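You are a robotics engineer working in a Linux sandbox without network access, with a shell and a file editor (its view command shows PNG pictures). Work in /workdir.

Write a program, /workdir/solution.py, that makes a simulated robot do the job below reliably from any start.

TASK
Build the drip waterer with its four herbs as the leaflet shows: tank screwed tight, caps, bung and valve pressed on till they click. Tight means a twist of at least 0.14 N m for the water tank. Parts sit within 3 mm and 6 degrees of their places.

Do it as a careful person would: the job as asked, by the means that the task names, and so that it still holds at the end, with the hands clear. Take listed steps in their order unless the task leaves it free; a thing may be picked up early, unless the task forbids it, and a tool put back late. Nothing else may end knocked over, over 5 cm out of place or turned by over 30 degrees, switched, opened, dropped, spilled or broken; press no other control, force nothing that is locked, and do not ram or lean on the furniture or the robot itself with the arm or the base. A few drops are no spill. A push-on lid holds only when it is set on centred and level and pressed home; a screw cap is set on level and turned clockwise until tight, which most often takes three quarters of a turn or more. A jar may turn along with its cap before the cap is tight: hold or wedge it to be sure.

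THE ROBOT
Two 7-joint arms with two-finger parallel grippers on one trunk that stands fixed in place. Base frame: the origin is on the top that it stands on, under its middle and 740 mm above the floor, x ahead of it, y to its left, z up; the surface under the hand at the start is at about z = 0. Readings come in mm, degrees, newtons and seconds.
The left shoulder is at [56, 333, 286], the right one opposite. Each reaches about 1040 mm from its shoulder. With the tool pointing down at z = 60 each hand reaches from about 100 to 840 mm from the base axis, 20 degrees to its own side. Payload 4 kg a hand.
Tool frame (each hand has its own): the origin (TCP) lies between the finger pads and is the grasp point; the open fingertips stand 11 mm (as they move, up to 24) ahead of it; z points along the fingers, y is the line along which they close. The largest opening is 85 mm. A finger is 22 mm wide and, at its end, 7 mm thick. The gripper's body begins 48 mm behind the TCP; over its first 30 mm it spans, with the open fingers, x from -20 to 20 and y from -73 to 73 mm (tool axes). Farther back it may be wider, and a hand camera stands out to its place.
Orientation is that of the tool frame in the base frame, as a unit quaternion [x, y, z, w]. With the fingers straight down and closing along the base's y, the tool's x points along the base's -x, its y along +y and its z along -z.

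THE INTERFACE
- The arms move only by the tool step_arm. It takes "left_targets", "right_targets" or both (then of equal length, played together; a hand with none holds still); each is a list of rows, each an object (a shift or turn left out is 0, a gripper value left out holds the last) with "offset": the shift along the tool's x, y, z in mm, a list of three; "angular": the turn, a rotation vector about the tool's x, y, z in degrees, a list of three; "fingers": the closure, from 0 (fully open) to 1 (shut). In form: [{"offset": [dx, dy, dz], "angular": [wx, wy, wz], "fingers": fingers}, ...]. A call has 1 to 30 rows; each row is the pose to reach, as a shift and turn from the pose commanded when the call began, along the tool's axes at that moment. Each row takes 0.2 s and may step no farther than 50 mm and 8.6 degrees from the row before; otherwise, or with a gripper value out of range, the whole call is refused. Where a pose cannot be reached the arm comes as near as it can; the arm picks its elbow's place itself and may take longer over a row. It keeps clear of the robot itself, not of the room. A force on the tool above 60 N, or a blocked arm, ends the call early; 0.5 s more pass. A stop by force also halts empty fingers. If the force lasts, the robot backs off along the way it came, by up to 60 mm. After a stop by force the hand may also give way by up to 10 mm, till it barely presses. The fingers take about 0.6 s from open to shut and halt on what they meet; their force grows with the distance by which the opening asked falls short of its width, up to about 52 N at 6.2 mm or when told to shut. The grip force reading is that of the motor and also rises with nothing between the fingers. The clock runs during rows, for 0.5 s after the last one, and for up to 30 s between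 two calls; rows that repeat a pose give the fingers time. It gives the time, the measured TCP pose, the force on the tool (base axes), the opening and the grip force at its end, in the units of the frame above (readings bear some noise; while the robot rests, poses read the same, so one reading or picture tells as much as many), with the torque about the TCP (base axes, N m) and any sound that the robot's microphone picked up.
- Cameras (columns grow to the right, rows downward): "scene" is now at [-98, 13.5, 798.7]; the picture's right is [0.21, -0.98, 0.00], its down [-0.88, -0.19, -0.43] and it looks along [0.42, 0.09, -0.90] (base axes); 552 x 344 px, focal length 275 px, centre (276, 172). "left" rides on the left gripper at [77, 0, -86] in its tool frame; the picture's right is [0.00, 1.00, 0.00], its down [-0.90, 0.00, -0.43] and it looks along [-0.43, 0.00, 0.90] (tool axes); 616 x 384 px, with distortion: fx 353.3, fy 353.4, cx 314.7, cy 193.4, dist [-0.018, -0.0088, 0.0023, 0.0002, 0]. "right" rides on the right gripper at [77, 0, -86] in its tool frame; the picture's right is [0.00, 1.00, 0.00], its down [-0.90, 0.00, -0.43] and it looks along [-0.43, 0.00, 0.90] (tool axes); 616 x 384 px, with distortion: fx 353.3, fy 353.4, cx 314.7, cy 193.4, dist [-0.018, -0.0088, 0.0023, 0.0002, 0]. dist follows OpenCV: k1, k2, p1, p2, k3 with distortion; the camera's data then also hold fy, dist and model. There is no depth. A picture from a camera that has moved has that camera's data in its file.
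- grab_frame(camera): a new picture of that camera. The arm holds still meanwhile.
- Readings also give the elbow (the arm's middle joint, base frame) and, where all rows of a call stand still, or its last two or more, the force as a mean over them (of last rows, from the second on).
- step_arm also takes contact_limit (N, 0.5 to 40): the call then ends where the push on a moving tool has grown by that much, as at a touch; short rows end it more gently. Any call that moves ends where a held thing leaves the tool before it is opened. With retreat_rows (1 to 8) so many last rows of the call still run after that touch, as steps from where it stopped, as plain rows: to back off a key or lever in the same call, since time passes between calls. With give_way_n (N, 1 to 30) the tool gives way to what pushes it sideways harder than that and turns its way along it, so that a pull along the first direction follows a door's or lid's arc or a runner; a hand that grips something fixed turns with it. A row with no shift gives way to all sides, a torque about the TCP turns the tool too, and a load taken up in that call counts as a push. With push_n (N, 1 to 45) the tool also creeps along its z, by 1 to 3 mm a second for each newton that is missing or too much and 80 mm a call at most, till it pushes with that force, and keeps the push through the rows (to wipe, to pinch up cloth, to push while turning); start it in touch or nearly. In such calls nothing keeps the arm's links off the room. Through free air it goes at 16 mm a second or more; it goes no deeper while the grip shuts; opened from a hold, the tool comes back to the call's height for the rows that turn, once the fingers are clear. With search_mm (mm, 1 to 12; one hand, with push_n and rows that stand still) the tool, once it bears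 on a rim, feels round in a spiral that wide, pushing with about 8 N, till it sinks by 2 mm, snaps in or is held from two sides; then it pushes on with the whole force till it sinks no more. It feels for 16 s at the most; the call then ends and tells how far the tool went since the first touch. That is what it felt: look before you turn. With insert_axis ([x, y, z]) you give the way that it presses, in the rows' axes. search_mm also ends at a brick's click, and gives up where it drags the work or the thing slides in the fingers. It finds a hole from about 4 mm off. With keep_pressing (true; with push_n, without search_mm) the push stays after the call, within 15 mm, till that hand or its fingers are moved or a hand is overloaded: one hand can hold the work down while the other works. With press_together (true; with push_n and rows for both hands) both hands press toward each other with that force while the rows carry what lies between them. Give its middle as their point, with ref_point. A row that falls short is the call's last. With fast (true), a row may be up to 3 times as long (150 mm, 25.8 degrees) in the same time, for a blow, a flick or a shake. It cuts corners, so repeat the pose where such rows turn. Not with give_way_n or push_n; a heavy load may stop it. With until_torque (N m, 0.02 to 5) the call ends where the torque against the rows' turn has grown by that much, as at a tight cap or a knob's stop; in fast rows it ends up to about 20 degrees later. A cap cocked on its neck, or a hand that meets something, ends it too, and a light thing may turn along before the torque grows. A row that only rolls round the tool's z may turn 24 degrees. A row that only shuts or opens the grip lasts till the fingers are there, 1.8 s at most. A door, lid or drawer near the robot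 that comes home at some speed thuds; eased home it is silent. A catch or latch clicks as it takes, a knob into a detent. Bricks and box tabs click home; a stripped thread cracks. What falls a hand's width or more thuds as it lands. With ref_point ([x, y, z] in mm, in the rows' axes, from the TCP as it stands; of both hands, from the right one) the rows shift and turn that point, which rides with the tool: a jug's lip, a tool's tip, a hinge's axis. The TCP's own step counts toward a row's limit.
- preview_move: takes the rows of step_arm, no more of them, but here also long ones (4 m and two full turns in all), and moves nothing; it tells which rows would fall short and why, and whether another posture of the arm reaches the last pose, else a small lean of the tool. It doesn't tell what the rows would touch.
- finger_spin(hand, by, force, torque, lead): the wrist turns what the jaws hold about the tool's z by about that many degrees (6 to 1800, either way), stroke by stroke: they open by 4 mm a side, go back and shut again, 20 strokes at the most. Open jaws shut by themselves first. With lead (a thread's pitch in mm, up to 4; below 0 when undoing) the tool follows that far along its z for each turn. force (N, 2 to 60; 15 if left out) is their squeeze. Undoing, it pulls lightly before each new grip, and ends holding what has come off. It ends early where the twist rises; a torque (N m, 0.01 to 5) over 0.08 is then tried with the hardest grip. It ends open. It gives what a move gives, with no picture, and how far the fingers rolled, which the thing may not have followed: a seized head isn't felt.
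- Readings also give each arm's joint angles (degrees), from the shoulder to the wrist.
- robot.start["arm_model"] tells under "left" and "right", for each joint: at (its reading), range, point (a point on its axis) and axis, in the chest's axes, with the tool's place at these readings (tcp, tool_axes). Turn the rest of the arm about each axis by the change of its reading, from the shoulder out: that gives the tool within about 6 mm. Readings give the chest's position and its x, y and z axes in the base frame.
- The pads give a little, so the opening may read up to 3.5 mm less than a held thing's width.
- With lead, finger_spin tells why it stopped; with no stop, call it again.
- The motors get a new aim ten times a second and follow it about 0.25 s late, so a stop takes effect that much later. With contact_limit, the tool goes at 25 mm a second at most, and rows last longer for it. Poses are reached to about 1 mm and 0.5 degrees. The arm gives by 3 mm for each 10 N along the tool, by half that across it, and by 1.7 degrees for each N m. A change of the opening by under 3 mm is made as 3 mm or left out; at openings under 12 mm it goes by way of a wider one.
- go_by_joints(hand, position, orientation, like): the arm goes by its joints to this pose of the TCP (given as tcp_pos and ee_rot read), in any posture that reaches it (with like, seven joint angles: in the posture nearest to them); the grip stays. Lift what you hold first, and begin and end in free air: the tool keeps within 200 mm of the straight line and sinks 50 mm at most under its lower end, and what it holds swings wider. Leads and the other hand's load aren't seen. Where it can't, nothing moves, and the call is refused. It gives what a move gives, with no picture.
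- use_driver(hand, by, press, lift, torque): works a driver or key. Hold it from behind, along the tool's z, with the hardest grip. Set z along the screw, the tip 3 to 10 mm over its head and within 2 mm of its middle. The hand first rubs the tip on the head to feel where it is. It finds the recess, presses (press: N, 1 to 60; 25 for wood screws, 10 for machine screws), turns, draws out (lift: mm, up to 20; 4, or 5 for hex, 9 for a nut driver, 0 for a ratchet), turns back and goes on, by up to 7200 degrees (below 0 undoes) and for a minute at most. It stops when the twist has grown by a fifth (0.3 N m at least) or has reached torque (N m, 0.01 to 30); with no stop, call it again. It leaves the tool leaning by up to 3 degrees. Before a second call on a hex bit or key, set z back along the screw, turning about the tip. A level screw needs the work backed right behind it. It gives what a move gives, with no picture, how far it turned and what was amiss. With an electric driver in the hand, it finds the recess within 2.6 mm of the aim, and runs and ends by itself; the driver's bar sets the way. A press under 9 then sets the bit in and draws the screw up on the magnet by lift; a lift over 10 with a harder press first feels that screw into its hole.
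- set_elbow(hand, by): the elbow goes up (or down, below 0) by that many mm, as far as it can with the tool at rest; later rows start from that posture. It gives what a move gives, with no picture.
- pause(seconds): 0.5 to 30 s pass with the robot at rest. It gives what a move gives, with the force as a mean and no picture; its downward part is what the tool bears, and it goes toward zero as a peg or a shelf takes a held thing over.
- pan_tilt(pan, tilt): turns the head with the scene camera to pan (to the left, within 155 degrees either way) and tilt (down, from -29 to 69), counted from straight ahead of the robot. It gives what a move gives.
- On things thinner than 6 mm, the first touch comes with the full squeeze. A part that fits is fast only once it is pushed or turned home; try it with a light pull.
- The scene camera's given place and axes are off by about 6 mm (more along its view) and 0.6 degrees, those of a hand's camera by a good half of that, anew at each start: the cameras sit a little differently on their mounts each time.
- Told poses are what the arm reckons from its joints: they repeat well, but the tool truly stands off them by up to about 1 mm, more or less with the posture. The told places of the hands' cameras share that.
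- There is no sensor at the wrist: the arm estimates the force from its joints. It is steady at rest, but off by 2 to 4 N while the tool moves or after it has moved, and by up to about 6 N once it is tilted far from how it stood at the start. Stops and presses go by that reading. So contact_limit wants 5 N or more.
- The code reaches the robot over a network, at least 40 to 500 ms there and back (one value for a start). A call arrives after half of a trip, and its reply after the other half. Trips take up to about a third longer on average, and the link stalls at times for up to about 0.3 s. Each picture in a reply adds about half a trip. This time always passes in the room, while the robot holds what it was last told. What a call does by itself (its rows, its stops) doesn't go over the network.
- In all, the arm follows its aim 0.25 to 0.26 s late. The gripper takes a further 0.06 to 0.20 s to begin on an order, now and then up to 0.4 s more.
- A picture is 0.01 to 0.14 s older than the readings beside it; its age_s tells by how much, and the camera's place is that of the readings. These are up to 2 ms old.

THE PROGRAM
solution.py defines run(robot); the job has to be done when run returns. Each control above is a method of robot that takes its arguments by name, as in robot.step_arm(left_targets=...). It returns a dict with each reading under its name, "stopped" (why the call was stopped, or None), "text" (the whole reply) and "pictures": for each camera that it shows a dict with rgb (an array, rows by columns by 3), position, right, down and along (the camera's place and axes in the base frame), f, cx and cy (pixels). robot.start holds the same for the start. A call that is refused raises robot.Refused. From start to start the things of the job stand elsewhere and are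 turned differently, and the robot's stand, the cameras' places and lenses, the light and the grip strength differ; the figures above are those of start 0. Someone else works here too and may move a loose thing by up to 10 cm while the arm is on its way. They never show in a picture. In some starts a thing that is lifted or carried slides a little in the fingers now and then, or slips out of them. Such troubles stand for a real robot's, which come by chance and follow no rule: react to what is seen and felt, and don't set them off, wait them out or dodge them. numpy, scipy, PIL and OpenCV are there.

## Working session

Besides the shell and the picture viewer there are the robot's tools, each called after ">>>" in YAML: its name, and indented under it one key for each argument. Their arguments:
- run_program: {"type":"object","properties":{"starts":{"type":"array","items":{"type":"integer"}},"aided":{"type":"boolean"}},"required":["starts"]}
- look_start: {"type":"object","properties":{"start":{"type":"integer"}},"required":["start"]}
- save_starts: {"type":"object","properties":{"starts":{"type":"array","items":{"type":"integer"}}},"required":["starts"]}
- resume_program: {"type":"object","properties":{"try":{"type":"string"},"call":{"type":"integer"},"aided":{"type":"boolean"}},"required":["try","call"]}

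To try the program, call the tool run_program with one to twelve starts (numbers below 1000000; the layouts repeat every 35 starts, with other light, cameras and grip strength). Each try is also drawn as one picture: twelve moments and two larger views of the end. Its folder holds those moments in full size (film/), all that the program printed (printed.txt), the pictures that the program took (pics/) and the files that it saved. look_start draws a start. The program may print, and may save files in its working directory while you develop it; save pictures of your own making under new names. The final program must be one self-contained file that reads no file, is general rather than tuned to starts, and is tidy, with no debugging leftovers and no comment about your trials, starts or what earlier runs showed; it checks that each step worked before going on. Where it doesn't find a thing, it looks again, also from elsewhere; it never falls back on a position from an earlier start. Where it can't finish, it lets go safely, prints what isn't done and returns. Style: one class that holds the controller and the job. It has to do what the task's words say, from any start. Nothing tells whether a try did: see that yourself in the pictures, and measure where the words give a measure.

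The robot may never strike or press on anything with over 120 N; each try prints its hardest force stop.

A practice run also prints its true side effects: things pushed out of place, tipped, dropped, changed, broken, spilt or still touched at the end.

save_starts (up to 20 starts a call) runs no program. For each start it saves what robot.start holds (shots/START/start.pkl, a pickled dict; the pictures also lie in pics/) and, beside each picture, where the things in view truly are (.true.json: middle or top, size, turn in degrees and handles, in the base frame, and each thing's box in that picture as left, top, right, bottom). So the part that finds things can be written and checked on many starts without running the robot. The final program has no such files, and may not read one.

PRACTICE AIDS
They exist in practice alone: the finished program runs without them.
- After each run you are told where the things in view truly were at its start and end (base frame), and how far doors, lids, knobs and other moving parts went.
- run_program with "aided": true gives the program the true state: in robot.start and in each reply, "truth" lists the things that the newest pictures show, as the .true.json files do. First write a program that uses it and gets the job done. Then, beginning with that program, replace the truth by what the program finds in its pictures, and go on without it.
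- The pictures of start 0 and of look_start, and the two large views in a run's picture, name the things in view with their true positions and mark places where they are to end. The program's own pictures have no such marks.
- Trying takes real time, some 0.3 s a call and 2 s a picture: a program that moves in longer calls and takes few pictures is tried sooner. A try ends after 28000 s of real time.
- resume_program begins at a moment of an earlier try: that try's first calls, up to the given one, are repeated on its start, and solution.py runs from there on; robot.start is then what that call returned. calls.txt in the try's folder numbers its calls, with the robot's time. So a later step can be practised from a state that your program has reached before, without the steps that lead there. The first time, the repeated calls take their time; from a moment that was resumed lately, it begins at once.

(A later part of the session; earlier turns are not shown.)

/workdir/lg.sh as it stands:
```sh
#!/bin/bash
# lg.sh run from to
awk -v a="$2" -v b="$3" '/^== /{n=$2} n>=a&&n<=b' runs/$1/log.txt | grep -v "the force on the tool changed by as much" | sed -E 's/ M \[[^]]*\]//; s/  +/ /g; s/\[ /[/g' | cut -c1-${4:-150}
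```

>>> run_program:
  starts: [81,86,87,93,94,95,96,97,98,65,68,69]
  aided: true

```text
start 81: the program ran to its end; ended at 1094 s after 542 calls; force stops 0; side effects: none; picture: runs/038_start81/film.png
truly, at the start (base frame, mm): waterer base middle [309.0, 50.0, 22.0], turned -90.0 degrees; square post middle [462.0, -255.0, 79.0], turned -90.0 degrees; pipe cross middle [276.0, 350.0, 21.0], turned 142.0 degrees; potted herb middle [215.0, -124.0, 42.0], turned 1.0 degrees; dripper middle [451.0, -74.0, 6.0], turned 112.0 degrees; potted herb middle [359.0, -356.0, 42.0], turned -145.0 degrees; dripper middle [126.0, 16.0, 6.0], turned 71.0 degrees; potted herb middle [247.0, -386.0, 42.0], turned -91.0 degrees; dripper middle [55.0, -203.0, 6.0], turned 64.0 degrees; potted herb middle [301.0, -189.0, 42.0], turned 18.0 degrees; dripper middle [309.0, -280.0, 6.0], turned 150.0 degrees; tank strainer middle [441.0, 427.0, 16.0], turned 75.0 degrees; tank lid middle [422.0, 204.0, 15.0], turned -94.0 degrees; dripper cap middle [152.0, -119.0, 10.0], turned 165.0 degrees; dripper cap middle [624.0, -236.0, 10.0], turned -98.0 degrees; dripper cap middle [429.0, -396.0, 10.0], turned -163.0 degrees
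truly, at the end (base frame, mm): 
ok 18 16 worst 3.0 [('turn', -2), ('cap', [-2.7, 1.3, 0.0], 0)]

start 86: the program ran to its end; ended at 3450 s after 1282 calls; force stops 0; side effects: none; picture: runs/038_start86/film.png
truly, at the start (base frame, mm): waterer base middle [216.0, 64.0, 22.0], turned -90.0 degrees; square post middle [412.0, -255.0, 79.0], turned -90.0 degrees; pipe cross middle [263.0, 285.0, 21.0], turned -90.0 degrees; potted herb middle [265.0, -228.0, 42.0], turned -100.0 degrees; dripper middle [391.0, -7.0, 6.0], turned -111.0 degrees; potted herb middle [143.0, -128.0, 42.0], turned 75.0 degrees; dripper middle [552.0, -213.0, 6.0], turned 145.0 degrees; potted herb middle [253.0, -108.0, 42.0], turned -99.0 degrees; dripper middle [291.0, -166.0, 6.0], turned -100.0 degrees; potted herb middle [267.0, -321.0, 42.0], turned 158.0 degrees; dripper middle [186.0, -254.0, 6.0], turned -102.0 degrees; tank strainer middle [401.0, 420.0, 16.0], turned -122.0 degrees; tank lid middle [389.0, 149.0, 15.0], turned 166.0 degrees; dripper cap middle [30.0, -252.0, 10.0], turned 165.0 degrees; dripper cap middle [133.0, -351.0, 10.0], turned -11.0 degrees; dripper cap middle [497.0, -185.0, 10.0], turned 73.0 degrees
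truly, at the end (base frame, mm): dripper cap middle [276.0, 119.0, 189.0], turned -120.0 degrees
FAILED 15

start 87: the program ran to its end; ended at 1683 s after 872 calls; force stops 0; side effects: none; picture: runs/038_start87/film.png
truly, at the start (base frame, mm): waterer base middle [224.0, 159.0, 22.0], turned 168.0 degrees; square post middle [462.0, -155.0, 79.0], turned -90.0 degrees; pipe cross middle [286.0, 391.0, 21.0], turned -23.0 degrees; potted herb middle [95.0, -32.0, 42.0], turned 80.0 degrees; dripper middle [414.0, 73.0, 6.0], turned -23.0 degrees; potted herb middle [58.0, -153.0, 42.0], turned -149.0 degrees; dripper middle [428.0, 190.0, 6.0], turned -87.0 degrees; potted herb middle [172.0, -15.0, 42.0], turned 2.0 degrees; dripper middle [325.0, -59.0, 6.0], turned 17.0 degrees; potted herb middle [442.0, -275.0, 42.0], turned -60.0 degrees; dripper middle [262.0, -60.0, 6.0], turned 94.0 degrees; tank strainer middle [412.0, 556.0, 16.0], turned 17.0 degrees; tank lid middle [434.0, 308.0, 15.0], turned -86.0 degrees; dripper cap middle [312.0, -225.0, 10.0], turned 100.0 degrees; dripper cap middle [636.0, -101.0, 10.0], turned 13.0 degrees; dripper cap middle [580.0, -123.0, 10.0], turned -139.0 degrees
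truly, at the end (base frame, mm): 
ok 18 13 worst 2.0 [('turn', 0)] [('valve', (9.0, 90))]

start 93: the program ran to its end; ended at 1064 s after 591 calls; force stops 0; side effects: none; picture: runs/038_start93/film.png
truly, at the start (base frame, mm): waterer base middle [323.0, 59.0, 22.0], turned -93.0 degrees; square post middle [462.0, -255.0, 79.0], turned -90.0 degrees; pipe cross middle [251.0, 383.0, 21.0], turned -139.0 degrees; potted herb middle [111.0, -87.0, 42.0], turned -15.0 degrees; dripper middle [261.0, -243.0, 6.0], turned -142.0 degrees; potted herb middle [318.0, -149.0, 42.0], turned -124.0 degrees; dripper middle [508.0, -195.0, 6.0], turned 62.0 degrees; potted herb middle [200.0, -152.0, 42.0], turned -134.0 degrees; dripper middle [342.0, -258.0, 6.0], turned -21.0 degrees; potted herb middle [60.0, -177.0, 42.0], turned -90.0 degrees; dripper middle [612.0, -203.0, 6.0], turned 31.0 degrees; tank strainer middle [301.0, 228.0, 16.0], turned -18.0 degrees; tank lid middle [445.0, 304.0, 15.0], turned -64.0 degrees; dripper cap middle [151.0, -383.0, 10.0], turned 77.0 degrees; dripper cap middle [385.0, -376.0, 10.0], turned 88.0 degrees; dripper cap middle [557.0, -288.0, 10.0], turned 154.0 degrees
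truly, at the end (base frame, mm): 
ok 18 16 worst 1.4 [('turn', -1)]

start 94: the program ran to its end; ended at 1078 s after 587 calls; force stops 0; side effects: none; picture: runs/038_start94/film.png
truly, at the start (base frame, mm): waterer base middle [238.0, 188.0, 22.0], turned 175.0 degrees; square post middle [462.0, -155.0, 79.0], turned -90.0 degrees; pipe cross middle [253.0, 457.0, 21.0], turned -68.0 degrees; potted herb middle [253.0, 28.0, 42.0], turned -2.0 degrees; dripper middle [392.0, -317.0, 6.0], turned 111.0 degrees; potted herb middle [282.0, -67.0, 42.0], turned 86.0 degrees; dripper middle [579.0, -144.0, 6.0], turned -147.0 degrees; potted herb middle [239.0, -291.0, 42.0], turned -177.0 degrees; dripper middle [263.0, -188.0, 6.0], turned 105.0 degrees; potted herb middle [23.0, -140.0, 42.0], turned -119.0 degrees; dripper middle [415.0, 43.0, 6.0], turned -125.0 degrees; tank strainer middle [397.0, 376.0, 16.0], turned 180.0 degrees; tank lid middle [540.0, 462.0, 15.0], turned -150.0 degrees; dripper cap middle [155.0, -172.0, 10.0], turned 101.0 degrees; dripper cap middle [349.0, -172.0, 10.0], turned 1.0 degrees; dripper cap middle [498.0, -258.0, 10.0], turned -118.0 degrees
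truly, at the end (base frame, mm): 
ok 18 14 worst 2.0 [('turn', -1)]

start 95: the program ran to its end; ended at 1107 s after 557 calls; force stops 0; side effects: none; picture: runs/038_start95/film.png
truly, at the start (base frame, mm): waterer base middle [307.0, -436.0, 22.0], turned -89.0 degrees; square post middle [462.0, -755.0, 79.0], turned -90.0 degrees; pipe cross middle [215.0, -183.0, 21.0], turned -39.0 degrees; potted herb middle [113.0, -457.0, 42.0], turned 75.0 degrees; potted herb middle [71.0, -639.0, 42.0], turned 7.0 degrees; potted herb middle [335.0, -763.0, 42.0], turned 111.0 degrees; dripper middle [135.0, -781.0, 6.0], turned 83.0 degrees; potted herb middle [277.0, -897.0, 42.0], turned -55.0 degrees; tank strainer middle [374.0, -243.0, 16.0], turned -78.0 degrees; tank lid middle [490.0, -141.0, 15.0], turned -30.0 degrees; dripper cap middle [245.0, -753.0, 10.0], turned -89.0 degrees; dripper cap middle [61.0, -544.0, 10.0], turned -176.0 degrees; dripper cap middle [249.0, -606.0, 10.0], turned 20.0 degrees; dripper cap middle [248.0, -696.0, 10.0], turned 62.0 degrees; water tank middle [395.0, -114.0, 30.0], turned 86.0 degrees; air valve middle [454.0, -393.0, 9.0], turned -99.0 degrees
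truly, at the end (base frame, mm): 
ok 18 12 worst 2.8 [('turn', -2)]

start 96: the program ran to its end; ended at 1016 s after 510 calls; force stops 0; side effects: none; picture: runs/038_start96/film.png
truly, at the start (base frame, mm): waterer base middle [263.0, -414.0, 22.0], turned -89.0 degrees; square post middle [462.0, -755.0, 79.0], turned -90.0 degrees; pipe cross middle [175.0, -185.0, 21.0], turned -76.0 degrees; potted herb middle [112.0, -786.0, 42.0], turned -42.0 degrees; dripper middle [92.0, -705.0, 6.0], turned -134.0 degrees; potted herb middle [276.0, -833.0, 42.0], turned 3.0 degrees; dripper middle [522.0, -785.0, 6.0], turned -168.0 degrees; potted herb middle [583.0, -772.0, 42.0], turned 14.0 degrees; dripper middle [383.0, -891.0, 6.0], turned -167.0 degrees; potted herb middle [66.0, -597.0, 42.0], turned -12.0 degrees; dripper middle [293.0, -754.0, 6.0], turned 5.0 degrees; tank strainer middle [430.0, -146.0, 16.0], turned 153.0 degrees; tank lid middle [426.0, -245.0, 15.0], turned -94.0 degrees; dripper cap middle [307.0, -600.0, 10.0], turned 7.0 degrees; dripper cap middle [246.0, -694.0, 10.0], turned -83.0 degrees; dripper cap middle [200.0, -644.0, 10.0], turned 54.0 degrees
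truly, at the end (base frame, mm): dripper middle [522.0, -785.0, 6.0], turned -168.0 degrees; dripper middle [383.0, -891.0, 6.0], turned -167.0 degrees; dripper middle [293.0, -754.0, 6.0], turned 5.0 degrees; tank strainer middle [430.0, -146.0, 16.0], turned 153.0 degrees; tank lid middle [426.0, -245.0, 15.0], turned -94.0 degrees
FAILED 2 KeyError('no herb was found') [('herb', (55.0, 54))]

start 97: the program ran to its end; ended at 965 s after 504 calls; force stops 0; side effects: none; picture: runs/038_start97/film.png
truly, at the start (base frame, mm): waterer base middle [349.0, -254.0, 22.0], turned 8.0 degrees; square post middle [462.0, -555.0, 79.0], turned -90.0 degrees; pipe cross middle [175.0, 26.0, 21.0], turned 46.0 degrees; potted herb middle [231.0, -679.0, 42.0], turned -139.0 degrees; dripper middle [187.0, -224.0, 6.0], turned -26.0 degrees; potted herb middle [225.0, -497.0, 42.0], turned -88.0 degrees; dripper middle [63.0, -485.0, 6.0], turned 24.0 degrees; potted herb middle [330.0, -424.0, 42.0], turned -77.0 degrees; dripper middle [150.0, -577.0, 6.0], turned 123.0 degrees; potted herb middle [323.0, -510.0, 42.0], turned 5.0 degrees; dripper middle [427.0, -694.0, 6.0], turned -40.0 degrees; tank strainer middle [323.0, 72.0, 16.0], turned -1.0 degrees; tank lid middle [359.0, -83.0, 15.0], turned -80.0 degrees; dripper cap middle [537.0, -594.0, 10.0], turned -116.0 degrees; dripper cap middle [161.0, -517.0, 10.0], turned 49.0 degrees; dripper cap middle [169.0, -424.0, 10.0], turned 150.0 degrees
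truly, at the end (base frame, mm): 
ok 18 16 worst 3.0 [('turn', -2), ('dripper', [1.3, -2.7, 0.0], 0)]

start 98: the program ran to its end; ended at 1304 s after 689 calls; force stops 0; side effects: none; picture: runs/038_start98/film.png
truly, at the start (base frame, mm): waterer base middle [302.0, -436.0, 22.0], turned -91.0 degrees; square post middle [462.0, -755.0, 79.0], turned -90.0 degrees; pipe cross middle [201.0, -182.0, 21.0], turned 125.0 degrees; potted herb middle [304.0, -774.0, 42.0], turned 90.0 degrees; potted herb middle [223.0, -632.0, 42.0], turned 36.0 degrees; dripper middle [232.0, -803.0, 6.0], turned -162.0 degrees; potted herb middle [336.0, -617.0, 42.0], turned -118.0 degrees; dripper middle [27.0, -685.0, 6.0], turned -10.0 degrees; potted herb middle [333.0, -851.0, 42.0], turned 102.0 degrees; dripper middle [312.0, -690.0, 6.0], turned 35.0 degrees; tank strainer middle [415.0, -213.0, 16.0], turned -164.0 degrees; tank lid middle [571.0, -142.0, 15.0], turned 73.0 degrees; dripper cap middle [129.0, -762.0, 10.0], turned 120.0 degrees; dripper cap middle [213.0, -723.0, 10.0], turned -70.0 degrees; dripper cap middle [81.0, -470.0, 10.0], turned -91.0 degrees; water tank middle [408.0, -75.0, 30.0], turned 84.0 degrees
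truly, at the end (base frame, mm): 
FAILED 14 KeyError('no cap was found') [('cross', (21.0, 0)), ('cap', (189.0, 0))]

start 65: the program ran to its end; ended at 1021 s after 535 calls; force stops 0; side effects: none; picture: runs/038_start65/film.png
truly, at the start (base frame, mm): waterer base middle [264.0, -441.0, 22.0], turned -83.0 degrees; square post middle [462.0, -755.0, 79.0], turned -90.0 degrees; pipe cross middle [196.0, -218.0, 21.0], turned -78.0 degrees; potted herb middle [560.0, -771.0, 42.0], turned -171.0 degrees; dripper middle [333.0, -789.0, 6.0], turned 156.0 degrees; potted herb middle [127.0, -711.0, 42.0], turned 19.0 degrees; dripper middle [332.0, -852.0, 6.0], turned -31.0 degrees; potted herb middle [222.0, -635.0, 42.0], turned -163.0 degrees; dripper middle [83.0, -622.0, 6.0], turned 27.0 degrees; potted herb middle [326.0, -699.0, 42.0], turned 54.0 degrees; tank strainer middle [526.0, -61.0, 16.0], turned 103.0 degrees; tank lid middle [330.0, -237.0, 15.0], turned -172.0 degrees; dripper cap middle [152.0, -884.0, 10.0], turned 103.0 degrees; dripper cap middle [279.0, -855.0, 10.0], turned 175.0 degrees; dripper cap middle [385.0, -881.0, 10.0], turned 155.0 degrees; dripper cap middle [209.0, -738.0, 10.0], turned -37.0 degrees
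truly, at the end (base frame, mm): 
ok 18 12 worst 147.2 [('turn', 0), ('herb', [138.0, 40.0, -32.0], 79), ('herb', [16.0, -10.0, -4.0], 56)]

start 68: the program ran to its end; ended at 1542 s after 637 calls; force stops 0; side effects: none; picture: runs/038_start68/film.png
truly, at the start (base frame, mm): waterer base middle [309.0, -179.0, 22.0], turned -90.0 degrees; square post middle [462.0, -455.0, 79.0], turned -90.0 degrees; pipe cross middle [180.0, 180.0, 21.0], turned 97.0 degrees; potted herb middle [36.0, -445.0, 42.0], turned -98.0 degrees; dripper middle [263.0, -352.0, 6.0], turned -164.0 degrees; potted herb middle [147.0, -260.0, 42.0], turned 34.0 degrees; potted herb middle [438.0, -582.0, 42.0], turned -139.0 degrees; dripper middle [336.0, -393.0, 6.0], turned -83.0 degrees; tank strainer middle [433.0, 10.0, 16.0], turned -177.0 degrees; tank lid middle [368.0, 236.0, 15.0], turned 116.0 degrees; dripper cap middle [340.0, -457.0, 10.0], turned -166.0 degrees; dripper cap middle [283.0, -566.0, 10.0], turned -40.0 degrees; dripper cap middle [456.0, -228.0, 10.0], turned -44.0 degrees; dripper cap middle [141.0, -327.0, 10.0], turned 105.0 degrees; water tank middle [217.0, -1.0, 30.0], turned -29.0 degrees; air valve middle [448.0, -105.0, 9.0], turned -8.0 degrees
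truly, at the end (base frame, mm): 
ok 18 16 worst 1.4 [('turn', 0)] [('lid', (18.0, 144))]

start 69: the program ran to its end; ended at 1000 s after 524 calls; force stops 0; side effects: none; picture: runs/038_start69/film.png
truly, at the start (base frame, mm): waterer base middle [331.0, -420.0, 22.0], turned -86.0 degrees; square post middle [462.0, -755.0, 79.0], turned -90.0 degrees; pipe cross middle [284.0, -215.0, 21.0], turned -90.0 degrees; potted herb middle [143.0, -511.0, 42.0], turned -2.0 degrees; dripper middle [105.0, -736.0, 6.0], turned -19.0 degrees; potted herb middle [240.0, -616.0, 42.0], turned 88.0 degrees; potted herb middle [283.0, -859.0, 42.0], turned -42.0 degrees; dripper middle [79.0, -856.0, 6.0], turned -47.0 degrees; potted herb middle [330.0, -716.0, 42.0], turned 20.0 degrees; dripper middle [214.0, -852.0, 6.0], turned -22.0 degrees; tank strainer middle [412.0, -195.0, 16.0], turned -98.0 degrees; tank lid middle [144.0, -115.0, 15.0], turned 175.0 degrees; dripper cap middle [220.0, -686.0, 10.0], turned -40.0 degrees; dripper cap middle [105.0, -570.0, 10.0], turned 166.0 degrees; dripper cap middle [156.0, -617.0, 10.0], turned -72.0 degrees; dripper cap middle [157.0, -568.0, 10.0], turned -169.0 degrees
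truly, at the end (base frame, mm): 
ok 18 14 worst 2.3 [('turn', -2)]
```

```bash
cd /workdir; ./lg.sh 038_start86 15 15 170 | grep -v "locate\|sits\|fit_held" | head -90
```

```text
== 15 tank call 598 t 1143.0 cpu 128
 pick right tank [284.9 421. 29.5] ('to', array([272.5, 437.5, 29.5]), array([-0., -1., 0.]))
 picked True o 58.9 tilt 15
 [612] held tank slide [-0.5 0.1 0.2 0. -0.1 0. ] err [0.5 -0.1 -0.1] 90
 pick right tank [275.2 388. 29.5] ('to', array([272.5, 437.5, 29.5]), array([-0., -1., 0.]))
 picked True o 58.4 tilt 15
 [626] held tank slide [-0.7 0. 0.2 0.1 -0.1 -0.4] err [0.3 0.5 -0.2] 90
 pick right tank [280.8 387.9 29.5] ('to', array([272.5, 437.5, 29.5]), array([-0., -1., 0.]))
 picked True o 58.4 tilt 15
 [640] held tank slide [-0.5 0.1 0.1 0.1 -0.1 -0.2] err [1. 0.8 0.6] 90
 pick right tank [271.9 388. 29.5] ('to', array([272.5, 437.5, 29.5]), array([-0., -1., 0.]))
 picked True o 58.4 tilt 15
 [654] held tank slide [-0.4 0.1 0.3 0. -0.2 -0.1] err [-0.5 -0.5 -0.5] 90
 pick right tank [272.2 389.1 29.5] ('to', array([272.5, 437.5, 29.5]), array([-0., -1., 0.]))
 picked True o 58.4 tilt 15
 [668] held tank slide [-0.5 0.1 0.2 0.1 -0.1 -0.2] err [-0.6 0.4 0.1] 90
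 pick right tank [273. 387.7 29.5] ('to', array([272.5, 437.5, 29.5]), array([-0., -1., 0.]))
 picked True o 58.4 tilt 15
 [682] held tank slide [-0.4 0. 0.1 0.1 -0.1 -0.5] err [0.5 0.3 -0.6] 90
Trying again, as no tank could be picked up.
== 15 tank call 685 t 1449.8 cpu 288
 pick right tank [272. 388.1 29.5] ('to', array([272.5, 437.5, 29.5]), array([-0., -1., 0.]))
 picked True o 58.4 tilt 15
 [696] held tank slide [-0.5 0. 0.2 0.1 -0.1 -0.5] err [-0.3 0. -0.3] 90
 pick right tank [272.2 388.4 29.5] ('to', array([272.5, 437.5, 29.5]), array([-0., -1., 0.]))
 picked True o 58.9 tilt 15
 [710] held tank slide [-0.8 0.2 0.1 -0.2 0. 0.6] err [-0.7 0. -0.1] 90
 pick right tank [272.9 388.1 29.5] ('to', array([272.5, 437.5, 29.5]), array([-0., -1., 0.]))
 picked True o 58.4 tilt 15
 [724] held tank slide [-0.9 0.1 0.2 -0. -0. 0.2] err [-0. 0.7 -0. ] 90
 pick right tank [271.8 388.2 29.5] ('to', array([272.5, 437.5, 29.5]), array([-0., -1., 0.]))
 picked True o 58.4 tilt 15
 [738] held tank slide [-0.4 0.1 0.3 0. -0.2 -0.1] err [-0.1 0.1 0.6] 90
 pick right tank [272.2 389.2 29.5] ('to', array([272.5, 437.5, 29.5]), array([-0., -1., 0.]))
 picked True o 58.4 tilt 15
 [752] held tank slide [-0.6 0. 0.2 0.1 -0.2 -0.5] err [0.2 -0.4 -0.7] 90
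 pick right tank [272.2 389. 29.5] ('to', array([272.5, 437.5, 29.5]), array([-0., -1., 0.]))
 picked True o 58.4 tilt 15
 [766] held tank slide [-0.7 0.1 0.2 -0. -0. 0.1] err [-1.1 0.8 -0.6] 90
Trying again, as no tank could be picked up.
== 15 tank call 769 t 1736.4 cpu 440
 pick right tank [272.5 388.5 29.5] ('to', array([272.5, 437.5, 29.5]), array([-0., -1., 0.]))
 picked True o 58.4 tilt 15
 [780] held tank slide [-0.5 0.1 0.2 -0. -0.1 0.2] err [-1.2 0.3 -0.5] 90
 pick right tank [270.9 387.4 29.5] ('to', array([272.5, 437.5, 29.5]), array([-0., -1., 0.]))
 picked True o 58.9 tilt 15
 [794] held tank slide [-0.7 0.1 0.2 0.1 -0.1 -0.4] err [-0.4 0.2 0.2] 90
 pick right tank [279.7 388. 29.5] ('to', array([272.5, 437.5, 29.5]), array([-0., -1., 0.]))
 picked True o 58.9 tilt 15
 [808] held tank slide [-0.3 0.2 0.2 -0. -0.2 0.2] err [0.2 0.7 0.6] 90
 pick right tank [274.2 387.5 29.5] ('to', array([272.5, 437.5, 29.5]), array([-0., -1., 0.]))
 picked True o 58.4 tilt 15
 [822] held tank slide [-0. 0. 0.1 0.2 -0.2 -0.5] err [-0.7 0.8 -0.4] 90
 pick right tank [276.5 388.2 29.5] ('to', array([272.5, 437.5, 29.5]), array([-0., -1., 0.]))
 picked True o 58.9 tilt 15
 [836] held tank slide [-0.3 0.1 0.1 0.1 -0.1 -0.3] err [-0.6 0.7 -0. ] 90
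 pick right tank [267.7 388.1 29.5] ('to', array([272.5, 437.5, 29.5]), array([-0., -1., 0.]))
 picked True o 58.9 tilt 15
 [850] held tank slide [-0.2 0.2 0.1 -0.2 -0.1 0.6] err [-0.4 0.2 0.4] 90
Trying again, as no tank could be picked up.
== 15 tank call 853 t 2011.5 cpu 582
 pick right tank [275.5 388.7 29.5] ('to', array([272.5, 437.5, 29.5]), array([-0., -1., 0.]))
 picked True o 58.4 tilt 15
 [864] held tank slide [-0.6 0.1 0.2 0.2 -0.2 -0.6] err [0.3 0.3 0.4] 90
 pick right tank [273.8 387.9 29.5] ('to', array([272.5, 437.5, 29.5]), array([-0., -1., 0.]))
 picked True o 58.4 tilt 15
 [878] held tank slide [-0.5 0.2 0.2 -0. -0. 0.1] err [0.1 0.8 0.1] 90
 pick right tank [264. 387.2 29.5] ('to', array([272.5, 437.5, 29.5]), array([-0., -1., 0.]))
 picked True o 58.9 tilt 15
 [892] held tank slide [0. 0.2 0.1 -0.1 -0.2 0.4] err [1.6 -0.5 0.4] 90
 pick right tank [271.6 388.7 29.5] ('to', array([272.5, 437.5, 29.5]), array([-0., -1., 0.]))
 picked True o 58.9 tilt 15
 [906] held tank slide [-0.5 0.2 0.1 -0.1 0.1 0.2] err [-0.5 0.5 0.5] 90
 pick right tank [272.1 387.8 29.5] ('to', array([272.5, 437.5, 29.5]), array([-0., -1., 0.]))
 picked True o 58.9 tilt 15
 [920] held tank slide [-0.8 0.1 0.1 0. -0.1 -0.1] err [0.2 0.1 -0.1] 90
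 pick right tank [271.6 387.5 29.5] ('to', array([272.5, 437.5, 29.5]), array([-0., -1., 0.]))
 picked True o 58.9 tilt 15
 [934] held tank slide [-0.6 0.2 0.1 -0. -0.1 0. ] err [-0.2 0.4 0.3] 90
Trying again, as no tank could be picked up.
== 15 tank call 937 t 2299.1 cpu 737
 pick right tank [272.6 388.3 29.5] ('to', array([272.5, 437.5, 29.5]), array([-0., -1., 0.]))
 picked True o 58.9 tilt 15
 [948] held tank slide [-0.5 0.1 0.1 0.1 -0.1 -0.3] err [-0.1 0.8 -0.8] 90
 pick right tank [271.9 387.3 29.5] ('to', array([272.5, 437.5, 29.5]), array([-0., -1., 0.]))
 picked True o 58.9 tilt 15
 [962] held tank slide [-0.6 0.1 0.1 -0. 0. 0.1] err [-1.3 -0.1 -0.6] 90
 pick right tank [273.7 388.9 29.5] ('to', array([272.5, 437.5, 29.5]), array([-0., -1., 0.]))
 picked True o 58.9 tilt 15
 [976] held tank slide [-0.9 0.1 0.2 0.1 0.1 -0.2] err [-0.6 -0.1 -0.1] 90
```

```bash
cd /workdir; ./lg.sh 038_start96 1 2 190 | head -60; echo; ./lg.sh 038_start98 14 14 190 | head -60
```

```text
== 1 herb call 84 t 155.3 cpu 22
 pick right herb [275.7 -831.7 41.5] seated
 picked True o 48.6 tilt 0
 [99] fit_held herb sup 0.64 n 159 ch [2.7 -0. 0.6 0. 0.4 0. ] at [323. -354. 91.7] err [2. 0. 4.7] (79.0, 0)
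 [99] held herb SLID [0.1 -0.2 5.7 -0. 1.2 0. ] err [-0.5 0.1 -0.4] 0
 [99] locate base sup 0.82 n 336 ch [-0.6 0. 0.2 0. 0. 0.1] at [262.4 -413.1 22.2] err [-0.6 0.9 0.2] (-90.0, 0)
 left 0.0 | t 191.5 right [320.6, -355.1, 71.7] F [-0.5, 1.0, 2.7] o 48.6
 [104] sits herb sup 0.92 n 119 ch [-1.3 -0.5 -1. -0. -0. 0. ] at [318.6 -355. 56.5] err [-1.4 -0. -1.5] (80.0, 0)
== 2 herb call 104 t 194.9 cpu 28
 pick right herb [111. -784.3 41.5] seated
 picked True o 49.7 tilt 0
 [117] stopped (right hand): the held thing left the tool; the commanded pose is now the measured one
Trying again, as the herb slipped out of the fingers.
 DROP herb tool [320.8 -470.2 99.8] call 117 dt 8.6
 DROP lies ([326.0, -451.0, 55.0], 54) base [262.4 -413.1]
== 2 herb call 121 t 232.0 cpu 34
 pick right herb [582. -771.7 41.5] seated
 picked True o 49.3 tilt 0
 [138] fit_held herb sup 0.59 n 157 ch [2.6 0.1 0.5 0. -0.6 -0. ] at [321.8 -476.7 97. ] err [-0.2 3.3 -13. ] (-51.0, 32)
 [138] held herb slide [2.7 0.1 0.5 0. -0.6 -0. ] err [-0.2 3.3 -13. ] 32
 [138] locate base sup 0.96 n 310 ch [0.7 -0.2 0.4 0. 0. 0. ] at [263.2 -413.4 22.4] err [0.2 0.6 0.4] (-89.0, 0)
 left 19.9 | t 269.1 right [322.1, -469.7, 86.7] F [-0.4, -1.4, 0.7] o 49.7
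 pushed, left 18.1 | t 271.1 right [322.5, -471.8, 84.9] F [0.7, -4.6, 10.5] o 49.7
 [143] fit_held herb sup 0.42 n 166 ch [-0.4 -0.6 -0. 0. 0.4 0. ] at [322.1 -467.7 88.2] err [0.1 11.3 -29.8] (-51.0, 32)
 [143] held herb SLID [-1.1 -0.2 1.6 -0. 6.7 0. ] err [-0.3 10.9 -31.2] 32
 [143] locate base sup 0.94 n 344 ch [0.2 0.2 0.2 0. 0. -0.2] at [263.3 -413.1 22.2] err [0.3 0.9 0.2] (-89.0, 0)
 left 22.8 | t 276.8 right [322.0, -471.7, 91.1] F [-1.0, -1.3, 3.0] o 49.7
 [146] the right tool went since the first touch: [1.3, -3.9, -5.6]
 [146] stopped in row 6 (right hand): it sank and bears again, or is held from two sides; the commanded pose is now the measured one
 pushed, left 16.6 | t 281.0 right [323.7, -475.0, 84.9] F [-1.3, 0.0, 1.5] o 49.7
 [148] fit_held herb sup 0.54 n 170 ch [0.4 -0.7 -0. 0.2 0.4 -0. ] at [322.1 -471.3 92.5] err [0.1 13.7 -30.5] (-48.0, 39)
 [148] held herb slide [0.4 -0.6 -0. 0.2 0.4 -0. ] err [0.1 13.7 -30.5] 39
 [148] locate base sup 0.93 n 357 ch [-0.3 0.4 0.3 0. 0. -0.1] at [263.1 -412.7 22.3] err [0.1 1.3 0.3] (-89.0, 0)
 left 22.0 | t 286.6 right [321.7, -472.7, 90.3] F [-0.2, -2.1, 3.6] o 49.7
 [151] the right tool went since the first touch: [3.1, -9.9, -10.9]
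 [151] stopped in row 6 (right hand): it sank and bears again, or is held from two sides; the commanded pose is now the measured one
 pushed, left 11.0 | t 294.8 right [324.7, -482.7, 79.3] F [-1.4, -0.1, 1.7] o 49.7
 [153] fit_held herb sup 0.56 n 174 ch [0.4 -0.6 -0.2 0.2 0.3 -0. ] at [322.3 -473.3 92.6] err [1.3 13.7 -29.4] (-48.0, 40)
 [153] held herb slide [0.3 -0.6 -0.2 0.2 0.3 -0. ] err [1.3 13.7 -29.4] 40
 [153] locate base sup 0.92 n 353 ch [0.1 -0.5 0.1 0. 0. 0.1] at [263.2 -413.2 22.1] err [0.2 0.8 0.1] (-89.0, 0)
 left 23.7 | t 300.9 right [321.6, -471.5, 91.8] F [-0.5, -0.6, 4.4] o 49.7
 [156] the right tool went since the first touch: [2.0, -13.2, -13.8]
 pushed, left 9.4 | t 317.1 right [324.1, -485.2, 77.6] F [1.9, -5.7, 9.0] o 49.7
 [159] sits herb sup 0.19 n 110 ch [0.6 -0.4 1.9 0.5 -0.5 0. ] at [322.4 -471. 59.4] err [-10.6 -17. 5.4] (3.0, 55)
 [162] sits herb sup 0.50 n 123 ch [-1. 0.6 -7.3 -0. -0.1 0. ] at [320.7 -470.1 50.2] err [-12.3 -16.1 -3.8] (3.0, 55)
 [164] sits herb sup 0.46 n 122 ch [-0.4 -0.7 -8.1 0.1 -0.2 0. ] at [321.3 -471.4 49.4] err [-11.7 -17.4 -4.6] (3.0, 55)
Trying again, as the herb isn't in its seat.
== 2 herb call 166 t 335.1 cpu 43
 pick right herb [64.2 -598. 41.5] seated
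 picked True o 49.7 tilt 0
 [181] fit_held herb sup 0.33 n 164 ch [-0. 0.2 -0.1 0. 0.2 -0. ] at [321.4 -472.1 96. ] err [-0.6 2.9 -1. ] (4.0, 37)
 [181] held herb slide [0. 0. 0. 0. -0. 0.] err [-0.4 2.8 -1.1] 37
 [181] locate base sup 0.80 n 335 ch [-0.2 -0.1 0.2 0. 0. 0. ] at [263. -413.2 22.2] err [0. -0.2 0.2] (-89.0, 0)
 left 13.5 | t 372.1 right [327.3, -471.0, 79.9] F [0.4, 0.9, 4.1] o 48.3
 pushed, left 13.2 | t 374.1 right [327.6, -471.7, 79.6] F [1.4, -0.7, 11.0] o 48.3
 [186] fit_held herb sup 0.25 n 159 ch [-0.4 -0.7 0.1 -0. -0.2 0. ] at [321.4 -469.6 87.6] err [0.4 13.4 -20.4] (10.0, 34)
 [186] held herb slide [0. 0. 0. 0. -0. 0.] err [-0.3 13. -20.2] 34
 [186] locate base sup 0.74 n 347 ch [-0. -0. 0.5 0. 0. 0.2] at [263. -413.3 22.5] err [-0. -0.3 0.5] (-89.0, 0)
 left 18.5 | t 380.0 right [324.4, -471.1, 84.9] F [-0.6, -0.4, 1.6] o 48.3
 [189] the right tool went since the first touch: [4.9, -2.9, -5.4]

== 14 cap call 402 t 795.8 cpu 77
 search cap [359.1 -496.3 0. ]
Traceback (most recent call last):
 File "/workdir/dev2.py", line 35, in search
 try: Builder.search(b,kind,centre)
 ~~~~~~~~~~~~~~^^^^^^^^^^^^^^^
 File "/workdir/main.py", line 1258, in search
 raise RuntimeError(f"no {kind} was found")
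RuntimeError: no cap was found

During handling of the above exception, another exception occurred:

Traceback (most recent call last):
 File "/workdir/dev2.py", line 82, in run
 ok=b.work(STEPS[first:last]); err=b.verdict() if ok else ''
 File "/workdir/main.py", line 1793, in work
 self.achieve(steps[0])
 ~~~~~~~~~~~~^^^^^^^^^^
 File "/workdir/main.py", line 1774, in achieve
 return self.install(step)
 ~~~~~~~~~~~~^^^^^^
 File "/workdir/dev2.py", line 51, in install
 s.reached=n; return Builder.install(s,step)
 ~~~~~~~~~~~~~~~^^^^^^^^
 File "/workdir/main.py", line 1705, in install
 self.fetch(step.kind, goal)
 ~~~~~~~~~~^^^^^^^^^^^^^^^^^
 File "/workdir/main.py", line 1585, in fetch
 self.search(kind, centre * [1, 1, 0])
 ~~~~~~~~~~~^^^^^^^^^^^^^^^^^^^^^^^^^^
 File "/workdir/dev2.py", line 36, in search
 except RuntimeError as e: raise KeyError(str(e))
 ^^^^^^^^^^^^^^^^^^^^^^
KeyError: 'no cap was found'
```

```bash
cd /workdir; ./lg.sh 038_start65 1 6 190 | head -90; grep -n "thud\|Trying" runs/038_start65/log.txt | head
```

```text
== 1 herb call 76 t 120.1 cpu 20
 pick right herb [326.4 -699.6 41.5] seated
 picked True o 49.3 tilt 0
 [89] fit_held herb sup 0.78 n 154 ch [-1. 0.1 -0.3 0. 0.9 -0. ] at [313.9 -377.7 92.5] err [-0.1 0.3 0.5] (106.0, 0)
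 [89] held herb slide [-1.1 0.1 -0.3 0. 0.9 -0. ] err [-0.1 0.3 0.5] 0
 [89] locate base sup 0.85 n 348 ch [-0.5 0.9 -0. 0. 0. 0.1] at [264. -440.6 22. ] err [-0. 0.4 -0. ] (-83.0, 0)
 left 0.1 | t 148.3 right [315.4, -375.5, 65.5] F [1.8, -0.5, 0.4] o 49.3
 [94] sits herb sup 0.91 n 119 ch [-0.5 0. -1. 0.6 0.1 0. ] at [313.9 -375.8 56.5] err [-0.1 0.2 -1.5] (107.0, 0)
== 2 herb call 94 t 151.5 cpu 25
 pick right herb [127.4 -711.4 41.5] seated
 picked True o 49.7 tilt 0
 [109] fit_held herb sup 0.77 n 158 ch [-0.1 -0. -0.1 0.1 0.9 -0. ] at [328.4 -490.8 92.3] err [0.4 0.2 0.3] (26.0, 0)
 [109] held herb slide [-0.3 -0. -0.1 0.1 0.9 -0. ] err [0.4 0.2 0.3] 0
 [109] locate base sup 0.93 n 344 ch [0.3 -0.6 -0.3 0. 0. 0. ] at [264.3 -441.2 21.7] err [0.3 -0.2 -0.3] (-83.0, 0)
 left 0.3 | t 183.0 right [328.9, -492.3, 65.8] F [1.1, -0.5, 0.6] o 49.7
 [114] sits herb sup 0.90 n 119 ch [0.1 0.6 -1.3 0. -0.4 0. ] at [329.2 -491. 56.2] err [0.2 1. -1.8] (26.0, 0)
== 3 herb call 114 t 185.8 cpu 30
 pick right herb [561.8 -770.2 41.5] seated
 picked True o 49.7 tilt 15
 [129] fit_held herb sup 0.87 n 155 ch [-0.7 0.1 0. 0. 0.4 -0. ] at [214.3 -504.6 92.3] err [0.3 0.4 0.3] (-105.0, 0)
 [129] held herb slide [-0.8 0.1 0. 0. 0.4 -0. ] err [0.3 0.4 0.3] 0
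 [129] locate base sup 0.86 n 249 ch [0.1 -0.6 0.2 0. 0. -0.2] at [264.4 -441.8 22.2] err [0.4 -0.8 0.2] (-83.0, 0)
 left -0.2 | t 219.2 right [214.4, -509.5, 64.7] F [1.2, -0.9, 3.6] o 49.7
 [134] sits herb sup 0.93 n 109 ch [0.3 0.6 -1.5 0.2 -0.1 0. ] at [214.2 -505.7 56. ] err [0.2 1.3 -2. ] (-104.0, 0)
== 4 herb call 134 t 222.0 cpu 33
 pick right herb [222.3 -635.4 41.5] seated
 picked True o 49.7 tilt 30
 [147] fit_held herb sup 0.86 n 96 ch [0.1 -0.1 -0.2 -0. 0.4 0. ] at [199.9 -391. 92.1] err [-0.1 0. 0.1] (-81.0, 0)
 [147] held herb slide [0. -0.1 -0.2 -0. 0.4 0. ] err [-0.1 0. 0.1] 0
 [147] locate base sup 0.81 n 235 ch [-0.8 0.1 -0.1 0. 0. 0. ] at [263.6 -441.6 21.9] err [-0.4 -0.6 -0.1] (-83.0, 0)
 left 0.3 | t 248.5 right [200.6, -393.1, 64.8] F [0.4, 0.4, 1.1] o 49.7
 [152] sits herb sup 0.78 n 107 ch [-0.4 1.2 -1.5 -0.6 -2.3 0. ] at [198.6 -389.9 56. ] err [-0.4 1.1 -2. ] (-81.0, 0)
== 5 post call 152 t 251.5 cpu 37
 pick right post [462.2 -753.3 79. ] seated
 [158] confirm post sup 0.87 n 105 ch [-0.3 -1.6 0. 0. 0. -0. ] at [461.9 -755. 79. ] err [-0.1 0. 0. ] (-90.0, 0)
 picked True o 19.9 tilt 0
 [167] fit_held post sup 0.97 n 72 ch [-0.6 -0. -0.3 -0. 0.1 0. ] at [263.3 -441.2 139.1] err [0.3 -0.2 0.1] (-83.0, 0)
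 [167] held post slide [-0.6 -0. -0.3 -0. 0.1 0. ] err [0.3 -0.2 0.1] 0
 [167] locate base sup 0.83 n 279 ch [0.6 1.1 0.1 0. 0. 0. ] at [264.2 -440.5 22.1] err [0.2 0.5 0.1] (-83.0, 0)
 left 0.1 | t 280.2 right [264.6, -440.2, 157.1] F [0.9, -0.9, 2.0] o 19.9
 [172] sits post sup 0.86 n 121 ch [-0.5 -0.2 -0.4 0.4 -0.3 0. ] at [263.7 -440.7 90.6] err [-0.3 0.3 -0.4] (-83.0, 0)
== 6 cross call 172 t 282.9 cpu 37
 pick right cross [195.6 -217.7 21. ] seated
 picked True o 38.1 tilt 15
 [184] fit_held cross sup 0.83 n 462 ch [-0.4 0. -0.4 -0. 0.3 0.1] at [264.4 -440.3 207.4] err [0.4 -0.3 0.4] (-83.0, 0)
 [184] held cross slide [-0.5 0. -0.4 -0. 0.3 0.1] err [0.4 -0.3 0.4] 0
 [184] locate base sup 0.74 n 165 ch [0.8 0.2 0.4 0. 0. 0. ] at [265. -440.3 22.4] err [1. 0.7 0.4] (-83.0, 0)
 left 0.7 | t 311.9 right [263.3, -440.7, 195.3] F [0.6, -0.8, 1.5] o 38.1
 [189] sits cross sup 0.97 n 388 ch [-0.7 -0. 0.7 0.1 -0.3 -0.2] at [264.2 -440.3 169.7] err [0.2 0.7 0.7] (-83.0, 0)
150:Trying again, as the cap finds no seat.
```

```bash
cd /workdir; ./lg.sh 038_start65 7 16 190 | grep -v "fit_held" | head -110
```

```text
== 7 dripper call 189 t 315.0 cpu 42
 pick right dripper [333.2 -790. 6.2] seated
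 picked True o 14.3 tilt 26
 [202] held dripper slide [0.4 0.3 0.3 -0.2 -0.2 0.4] err [0. -0.1 0. ] 1
 [202] locate cross sup 0.96 n 340 ch [-1.1 -0.9 0.1 -0.3 0.4 -0.1] at [263.8 -441.2 169.1] err [-0.2 -0.2 0.1] (-83.0, 0)
 left 11.4 | t 347.8 right [211.1, -526.8, 206.6] F [1.1, 0.5, -2.0] o 14.3
 [207] sits dripper sup 0.85 n 33 ch [0.2 -0.1 2.2 0.4 -0.2 0. ] at [213.6 -506. 169.9] err [-0.4 0. 1.9] (-170.0, 0)
== 8 dripper call 207 t 350.6 cpu 47
 pick right dripper [82.8 -622.5 6.2] seated
 picked True o 14.3 tilt 41
 [221] held dripper slide [0.5 0.1 0.1 -0.1 0.2 0.1] err [-0.7 -0.5 0.2] 1
 [221] locate cross sup 0.99 n 265 ch [-0.4 -0.2 0.4 0.1 0.1 0.1] at [263.5 -441.5 169.4] err [-0.5 -0.5 0.4] (-83.0, 0)
 left 10.8 | t 385.2 right [191.2, -409.2, 207.8] F [0.7, 0.0, 0.9] o 14.3
 [226] sits dripper sup 0.98 n 51 ch [-0.9 -0.6 -0.6 1.2 -0.6 0. ] at [197.9 -391.7 167.1] err [0.9 0.3 -0.9] (-173.0, 0)
== 9 dripper call 226 t 388.2 cpu 50
 pick right dripper [461.6 -538.3 6.2] seated
 picked True o 14.3 tilt 26
 [241] held dripper slide [0.1 0.2 0.2 -0.3 -0.1 0.5] err [-0.6 -0.5 0.2] 1
 [241] locate cross sup 0.99 n 275 ch [-0.4 0.8 0.2 0.4 -0.3 1.3] at [263.1 -440.7 169.2] err [0.1 0.3 0.2] (-81.0, 0)
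 left 11.5 | t 424.6 right [318.5, -355.6, 206.4] F [0.6, 2.5, -1.2] o 14.3
 [246] sits dripper sup 0.65 n 34 ch [-0.2 0.3 3.6 -0.4 0.8 0. ] at [311.9 -374.7 171.3] err [-0.1 0.3 3.3] (-34.0, 0)
== 10 dripper call 246 t 427.4 cpu 53
 pick right dripper [331.9 -852.5 6.2] seated
 picked True o 14.3 tilt 11
 [263] held dripper slide [-0.1 0.2 0.3 -0.1 -0. 0.5] err [-0. -1.3 -0.1] 1
 [263] locate cross sup 0.95 n 149 ch [1.1 -0.2 0.1 0.2 -0.5 0.4] at [264.2 -440.9 169.1] err [0.2 0.1 0.1] (-81.0, 0)
 left 11.2 | t 463.4 right [342.4, -472.8, 206.0] F [-0.9, 0.1, -2.3] o 14.3
 [268] sits dripper sup 0.97 n 32 ch [0.1 0.2 0. -0.7 0.2 0. ] at [330.5 -489.3 167.7] err [-0.5 -0.3 -0.3] (-50.0, 0)
== 11 cap call 268 t 466.6 cpu 57
 pick right cap [208.1 -737.2 10. ] seated
 picked True o 24.8 tilt 0
 [282] held cap slide [-0. 0.1 -0.2 0.1 0.9 0. ] err [0.3 -0.5 -0. ] 0
 [282] locate cross sup 0.93 n 239 ch [-0.4 -0.2 0.5 0.2 0.1 0.9] at [263.9 -441.2 169.5] err [-0.1 -0.2 0.5] (-80.0, 0)
 left -1.6 | t 497.4 right [216.6, -508.2, 202.6] F [0.0, 0.3, 1.2] o 24.8
 pressed 20 | t 501.1 right [212.7, -516.2, 190.6] F [-6.3, -4.5, 17.5] o 24.8
 [287] heard: snap
 pressed 27 | t 502.8 right [212.3, -517.8, 187.4] F [-8.7, -6.1, 24.2] o 24.8
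 eased | t 504.6 right [217.0, -509.2, 193.5] F [-5.9, -6.0, 11.8] o 24.8
 [291] sits cap sup 0.93 n 105 ch [-2.2 2.4 2. -2. 0.8 0. ] at [214.2 -505.6 190.8] err [0.2 0.4 1.8] (94.0, 0)
== 12 cap call 291 t 508.7 cpu 61
 pick right cap [384.6 -881. 10. ] seated
 picked True o 24.5 tilt 0
 [307] held cap slide [-0.4 -0.1 -0.2 -0. 0.9 0. ] err [-0.3 -0.3 -0. ] 0
 [307] locate cross sup 0.91 n 204 ch [-0.4 -0.3 0.1 0.1 0.3 -2.2] at [263.5 -441.5 169.1] err [-0.5 -0.5 0.1] (-82.0, 0)
 left -0.6 | t 541.0 right [199.0, -391.1, 204.4] F [0.2, -0.8, 0.7] o 24.5
 [310] right hand out of reach, approached as far as the arm can: row 4 (row 4: joint 4 at its end (1 is at the shoulder); short by 1.0 mm and 1.0 degrees)
 [311] right hand out of reach, approached as far as the arm can: row 1 (row 1: joint 4 at its end (1 is at the shoulder); short by 0.0 mm and 0.0 degrees)
 pressed 20 | t 543.4 right [195.3, -387.9, 195.1] F [1.6, 4.6, 3.6] o 24.5
 [312] right hand out of reach, approached as far as the arm can: row 1 (row 1: joint 4 at its end (1 is at the shoulder); short by 0.0 mm and 0.0 degrees)
 pressed 27 | t 544.2 right [195.6, -388.3, 195.2] F [2.3, 3.8, 2.9] o 24.5
 [313] right hand out of reach, approached as far as the arm can: row 1 (row 1: joint 4 at its end (1 is at the shoulder); short by 0.0 mm and 0.0 degrees)
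 pressed 34 | t 545.0 right [195.4, -388.4, 194.9] F [0.0, 2.6, 4.8] o 24.5
 [314] right hand out of reach, approached as far as the arm can: row 1 (row 1: joint 4 at its end (1 is at the shoulder); short by 0.0 mm and 0.0 degrees)
 pressed 40 | t 545.8 right [195.8, -388.3, 194.7] F [-1.1, 1.5, 5.2] o 24.5
 [315] right hand out of reach, approached as far as the arm can: row 1 (row 1: joint 4 at its end (1 is at the shoulder); short by 0.0 mm and 0.0 degrees)
 pressed 45 | t 546.6 right [195.8, -388.2, 194.6] F [-0.1, 1.4, 4.9] o 24.5
 eased | t 548.4 right [201.1, -391.2, 196.2] F [-1.7, 2.9, 8.0] o 24.5
 [319] sits cap sup 0.96 n 100 ch [5.4 3.5 1.4 -0.8 1. 0. ] at [203.9 -387.9 190.2] err [-0.1 0.1 0.2] (106.0, 0)
 [323] heard: snap
 pressed 25 | t 560.1 right [191.3, -386.1, 208.0] F [-9.2, 8.9, 23.2] o 0.0
 eased | t 561.9 right [197.2, -391.3, 214.6] F [-3.0, 3.8, 10.6] o 0.0
== 13 cap call 325 t 563.5 cpu 66
 pick right cap [150.4 -885.6 10. ] seated
 picked True o 24.5 tilt 0
 [341] held cap slide [0.5 0.3 0.1 0. 0.7 0. ] err [-0.2 -0. -0.7] 0
 [341] locate cross sup 0.46 n 61 ch [-1.9 0.9 1. -1. 0.5 -1.1] at [261.6 -440.6 170. ] err [-3.4 2.4 1. ] (-88.0, 0)
 [341] locate base sup 0.41 n 173 ch [-0.6 1.3 -0.1 0. 0. -2. ] at [264.4 -439. 21.9] err [-0.6 4. -0.1] (-88.0, 0)
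 [350] find_again base sup 0.78 n 160 ch [-0.3 -0.2 0. 0. 0. 1.1] at [262.7 -442.6 22. ] err [-2.3 0.4 -0. ] (-88.0, 0)
 [353] find_again base sup 0.87 n 219 ch [3.1 -0.7 0. 0. 0. 0. ] at [265.7 -443.2 22. ] err [0.7 -0.2 -0. ] (-88.0, 0)
Trying again, as the cap finds no seat.
== 13 cap call 353 t 614.0 cpu 74
 [357] held cap slide [-0.1 -0.2 -0.1 -0. 0.5 -0. ] err [-0.3 -0.6 0.5] 1
 [357] locate cross sup 0.88 n 64 ch [0.5 1.7 -0.5 0. -0.4 -0.8] at [264.6 -442.6 168.5] err [-0.4 0.4 -0.5] (-88.0, 0)
 left -1.3 | t 623.6 right [320.6, -382.8, 203.8] F [2.0, 0.7, 0.9] o 24.5
 [361] heard: snap
 pressed 20 | t 627.1 right [327.7, -376.7, 190.4] F [5.9, 6.8, 15.6] o 24.5
 eased | t 628.9 right [321.8, -382.1, 194.8] F [4.6, 5.0, 10.9] o 24.5
 [365] sits cap sup 0.96 n 108 ch [1.5 -1.2 2. 0.3 -0.8 0. ] at [322.4 -384. 190.8] err [0.4 1. 1.8] (178.0, 0)
== 14 cap call 365 t 633.8 cpu 74
 pick right cap [278.6 -854.5 10. ] seated
 picked True o 24.8 tilt 0
 [379] held cap slide [-0.2 0.1 -0.3 0.1 0.4 -0. ] err [-0.1 0.6 -0.4] 1
 [379] locate cross sup 0.97 n 62 ch [0.4 -0.4 0. -0.3 -0.3 -1.2] at [265. -443. 169.] err [0. -0. 0.] (-89.0, 0)
 left -1.2 | t 664.2 right [323.8, -501.1, 203.2] F [0.6, -0.4, 1.4] o 24.8
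 pressed 20 | t 667.8 right [330.5, -507.1, 190.9] F [6.8, -6.1, 16.1] o 24.8
 [384] heard: snap
 pressed 27 | t 669.6 right [332.3, -509.0, 186.5] F [9.7, -6.9, 24.9] o 24.5
 eased | t 671.4 right [325.0, -501.7, 192.8] F [5.9, -2.7, 11.6] o 24.5
 [388] sits cap sup 0.91 n 107 ch [2.9 2. 1.6 -0.8 -0.3 0. ] at [326.4 -498.5 190.4] err [0.4 -0.5 1.4] (-151.0, 0)
== 15 tank call 388 t 675.6 cpu 77
 pick left tank [360.1 -138.7 29.5] ('to', array([402.5, -137.5, 0. ]), array([0., 0., 1.]))
 [408] <genexpr> strainer sup 0.82 n 55 ch [2.3 -1.2 0. 0. 0. 0.1] at [527.4 -63. 15.5] err [1.4 -2. -0.5] (103.0, 0)
 picked True o 58.8 tilt 45
 [420] held tank slide [0.5 0.1 -0.9 0. 0.4 -0. ] err [0. -0.3 0.3] 0
 pick right tank [402.5 -137.5 50. ] seated
 picked True o 58.8 tilt 0
 [449] held tank slide [0.3 0.2 -0.3 0. 0.6 0. ] err [-0.2 -1. 0.4] 0
 [449] locate cross sup 0.96 n 157 ch [0.1 0.2 0.4 0.6 0. 1.9] at [265.2 -442.8 169.4] err [0.2 0.2 0.4] (-87.0, 0)
 left 6.3 | t 794.1 right [265.9, -444.1, 261.3] F [-0.2, -0.4, 1.3] o 58.8
 pushed, left 6.1 | t 795.9 right [266.2, -443.9, 261.1] F [-0.5, -0.6, 11.7] o 58.8
 [453] fingers rolled: 890.0
 [453] strokes: 6
 [454] fingers rolled: 193.0
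 [454] strokes: 4
 [454] stopped: the twist at the wrist rose to the torque asked for
 spun 1083.0 | t 894.1 right [265.5, -443.5, 259.2] F [1.4, -0.1, 1.2] o 72.4
 [457] sits tank sup 0.96 n 392 ch [0.6 -0.4 1.4 0.2 -0.2 0. ] at [265.8 -443.2 229.4] err [0.8 -0.2 1.4] (135.0, 0)
== 16 strainer call 457 t 897.3 cpu 100
 pick right strainer [525.1 -61.8 15.5] seated
 picked True o 58.4 tilt 0
```

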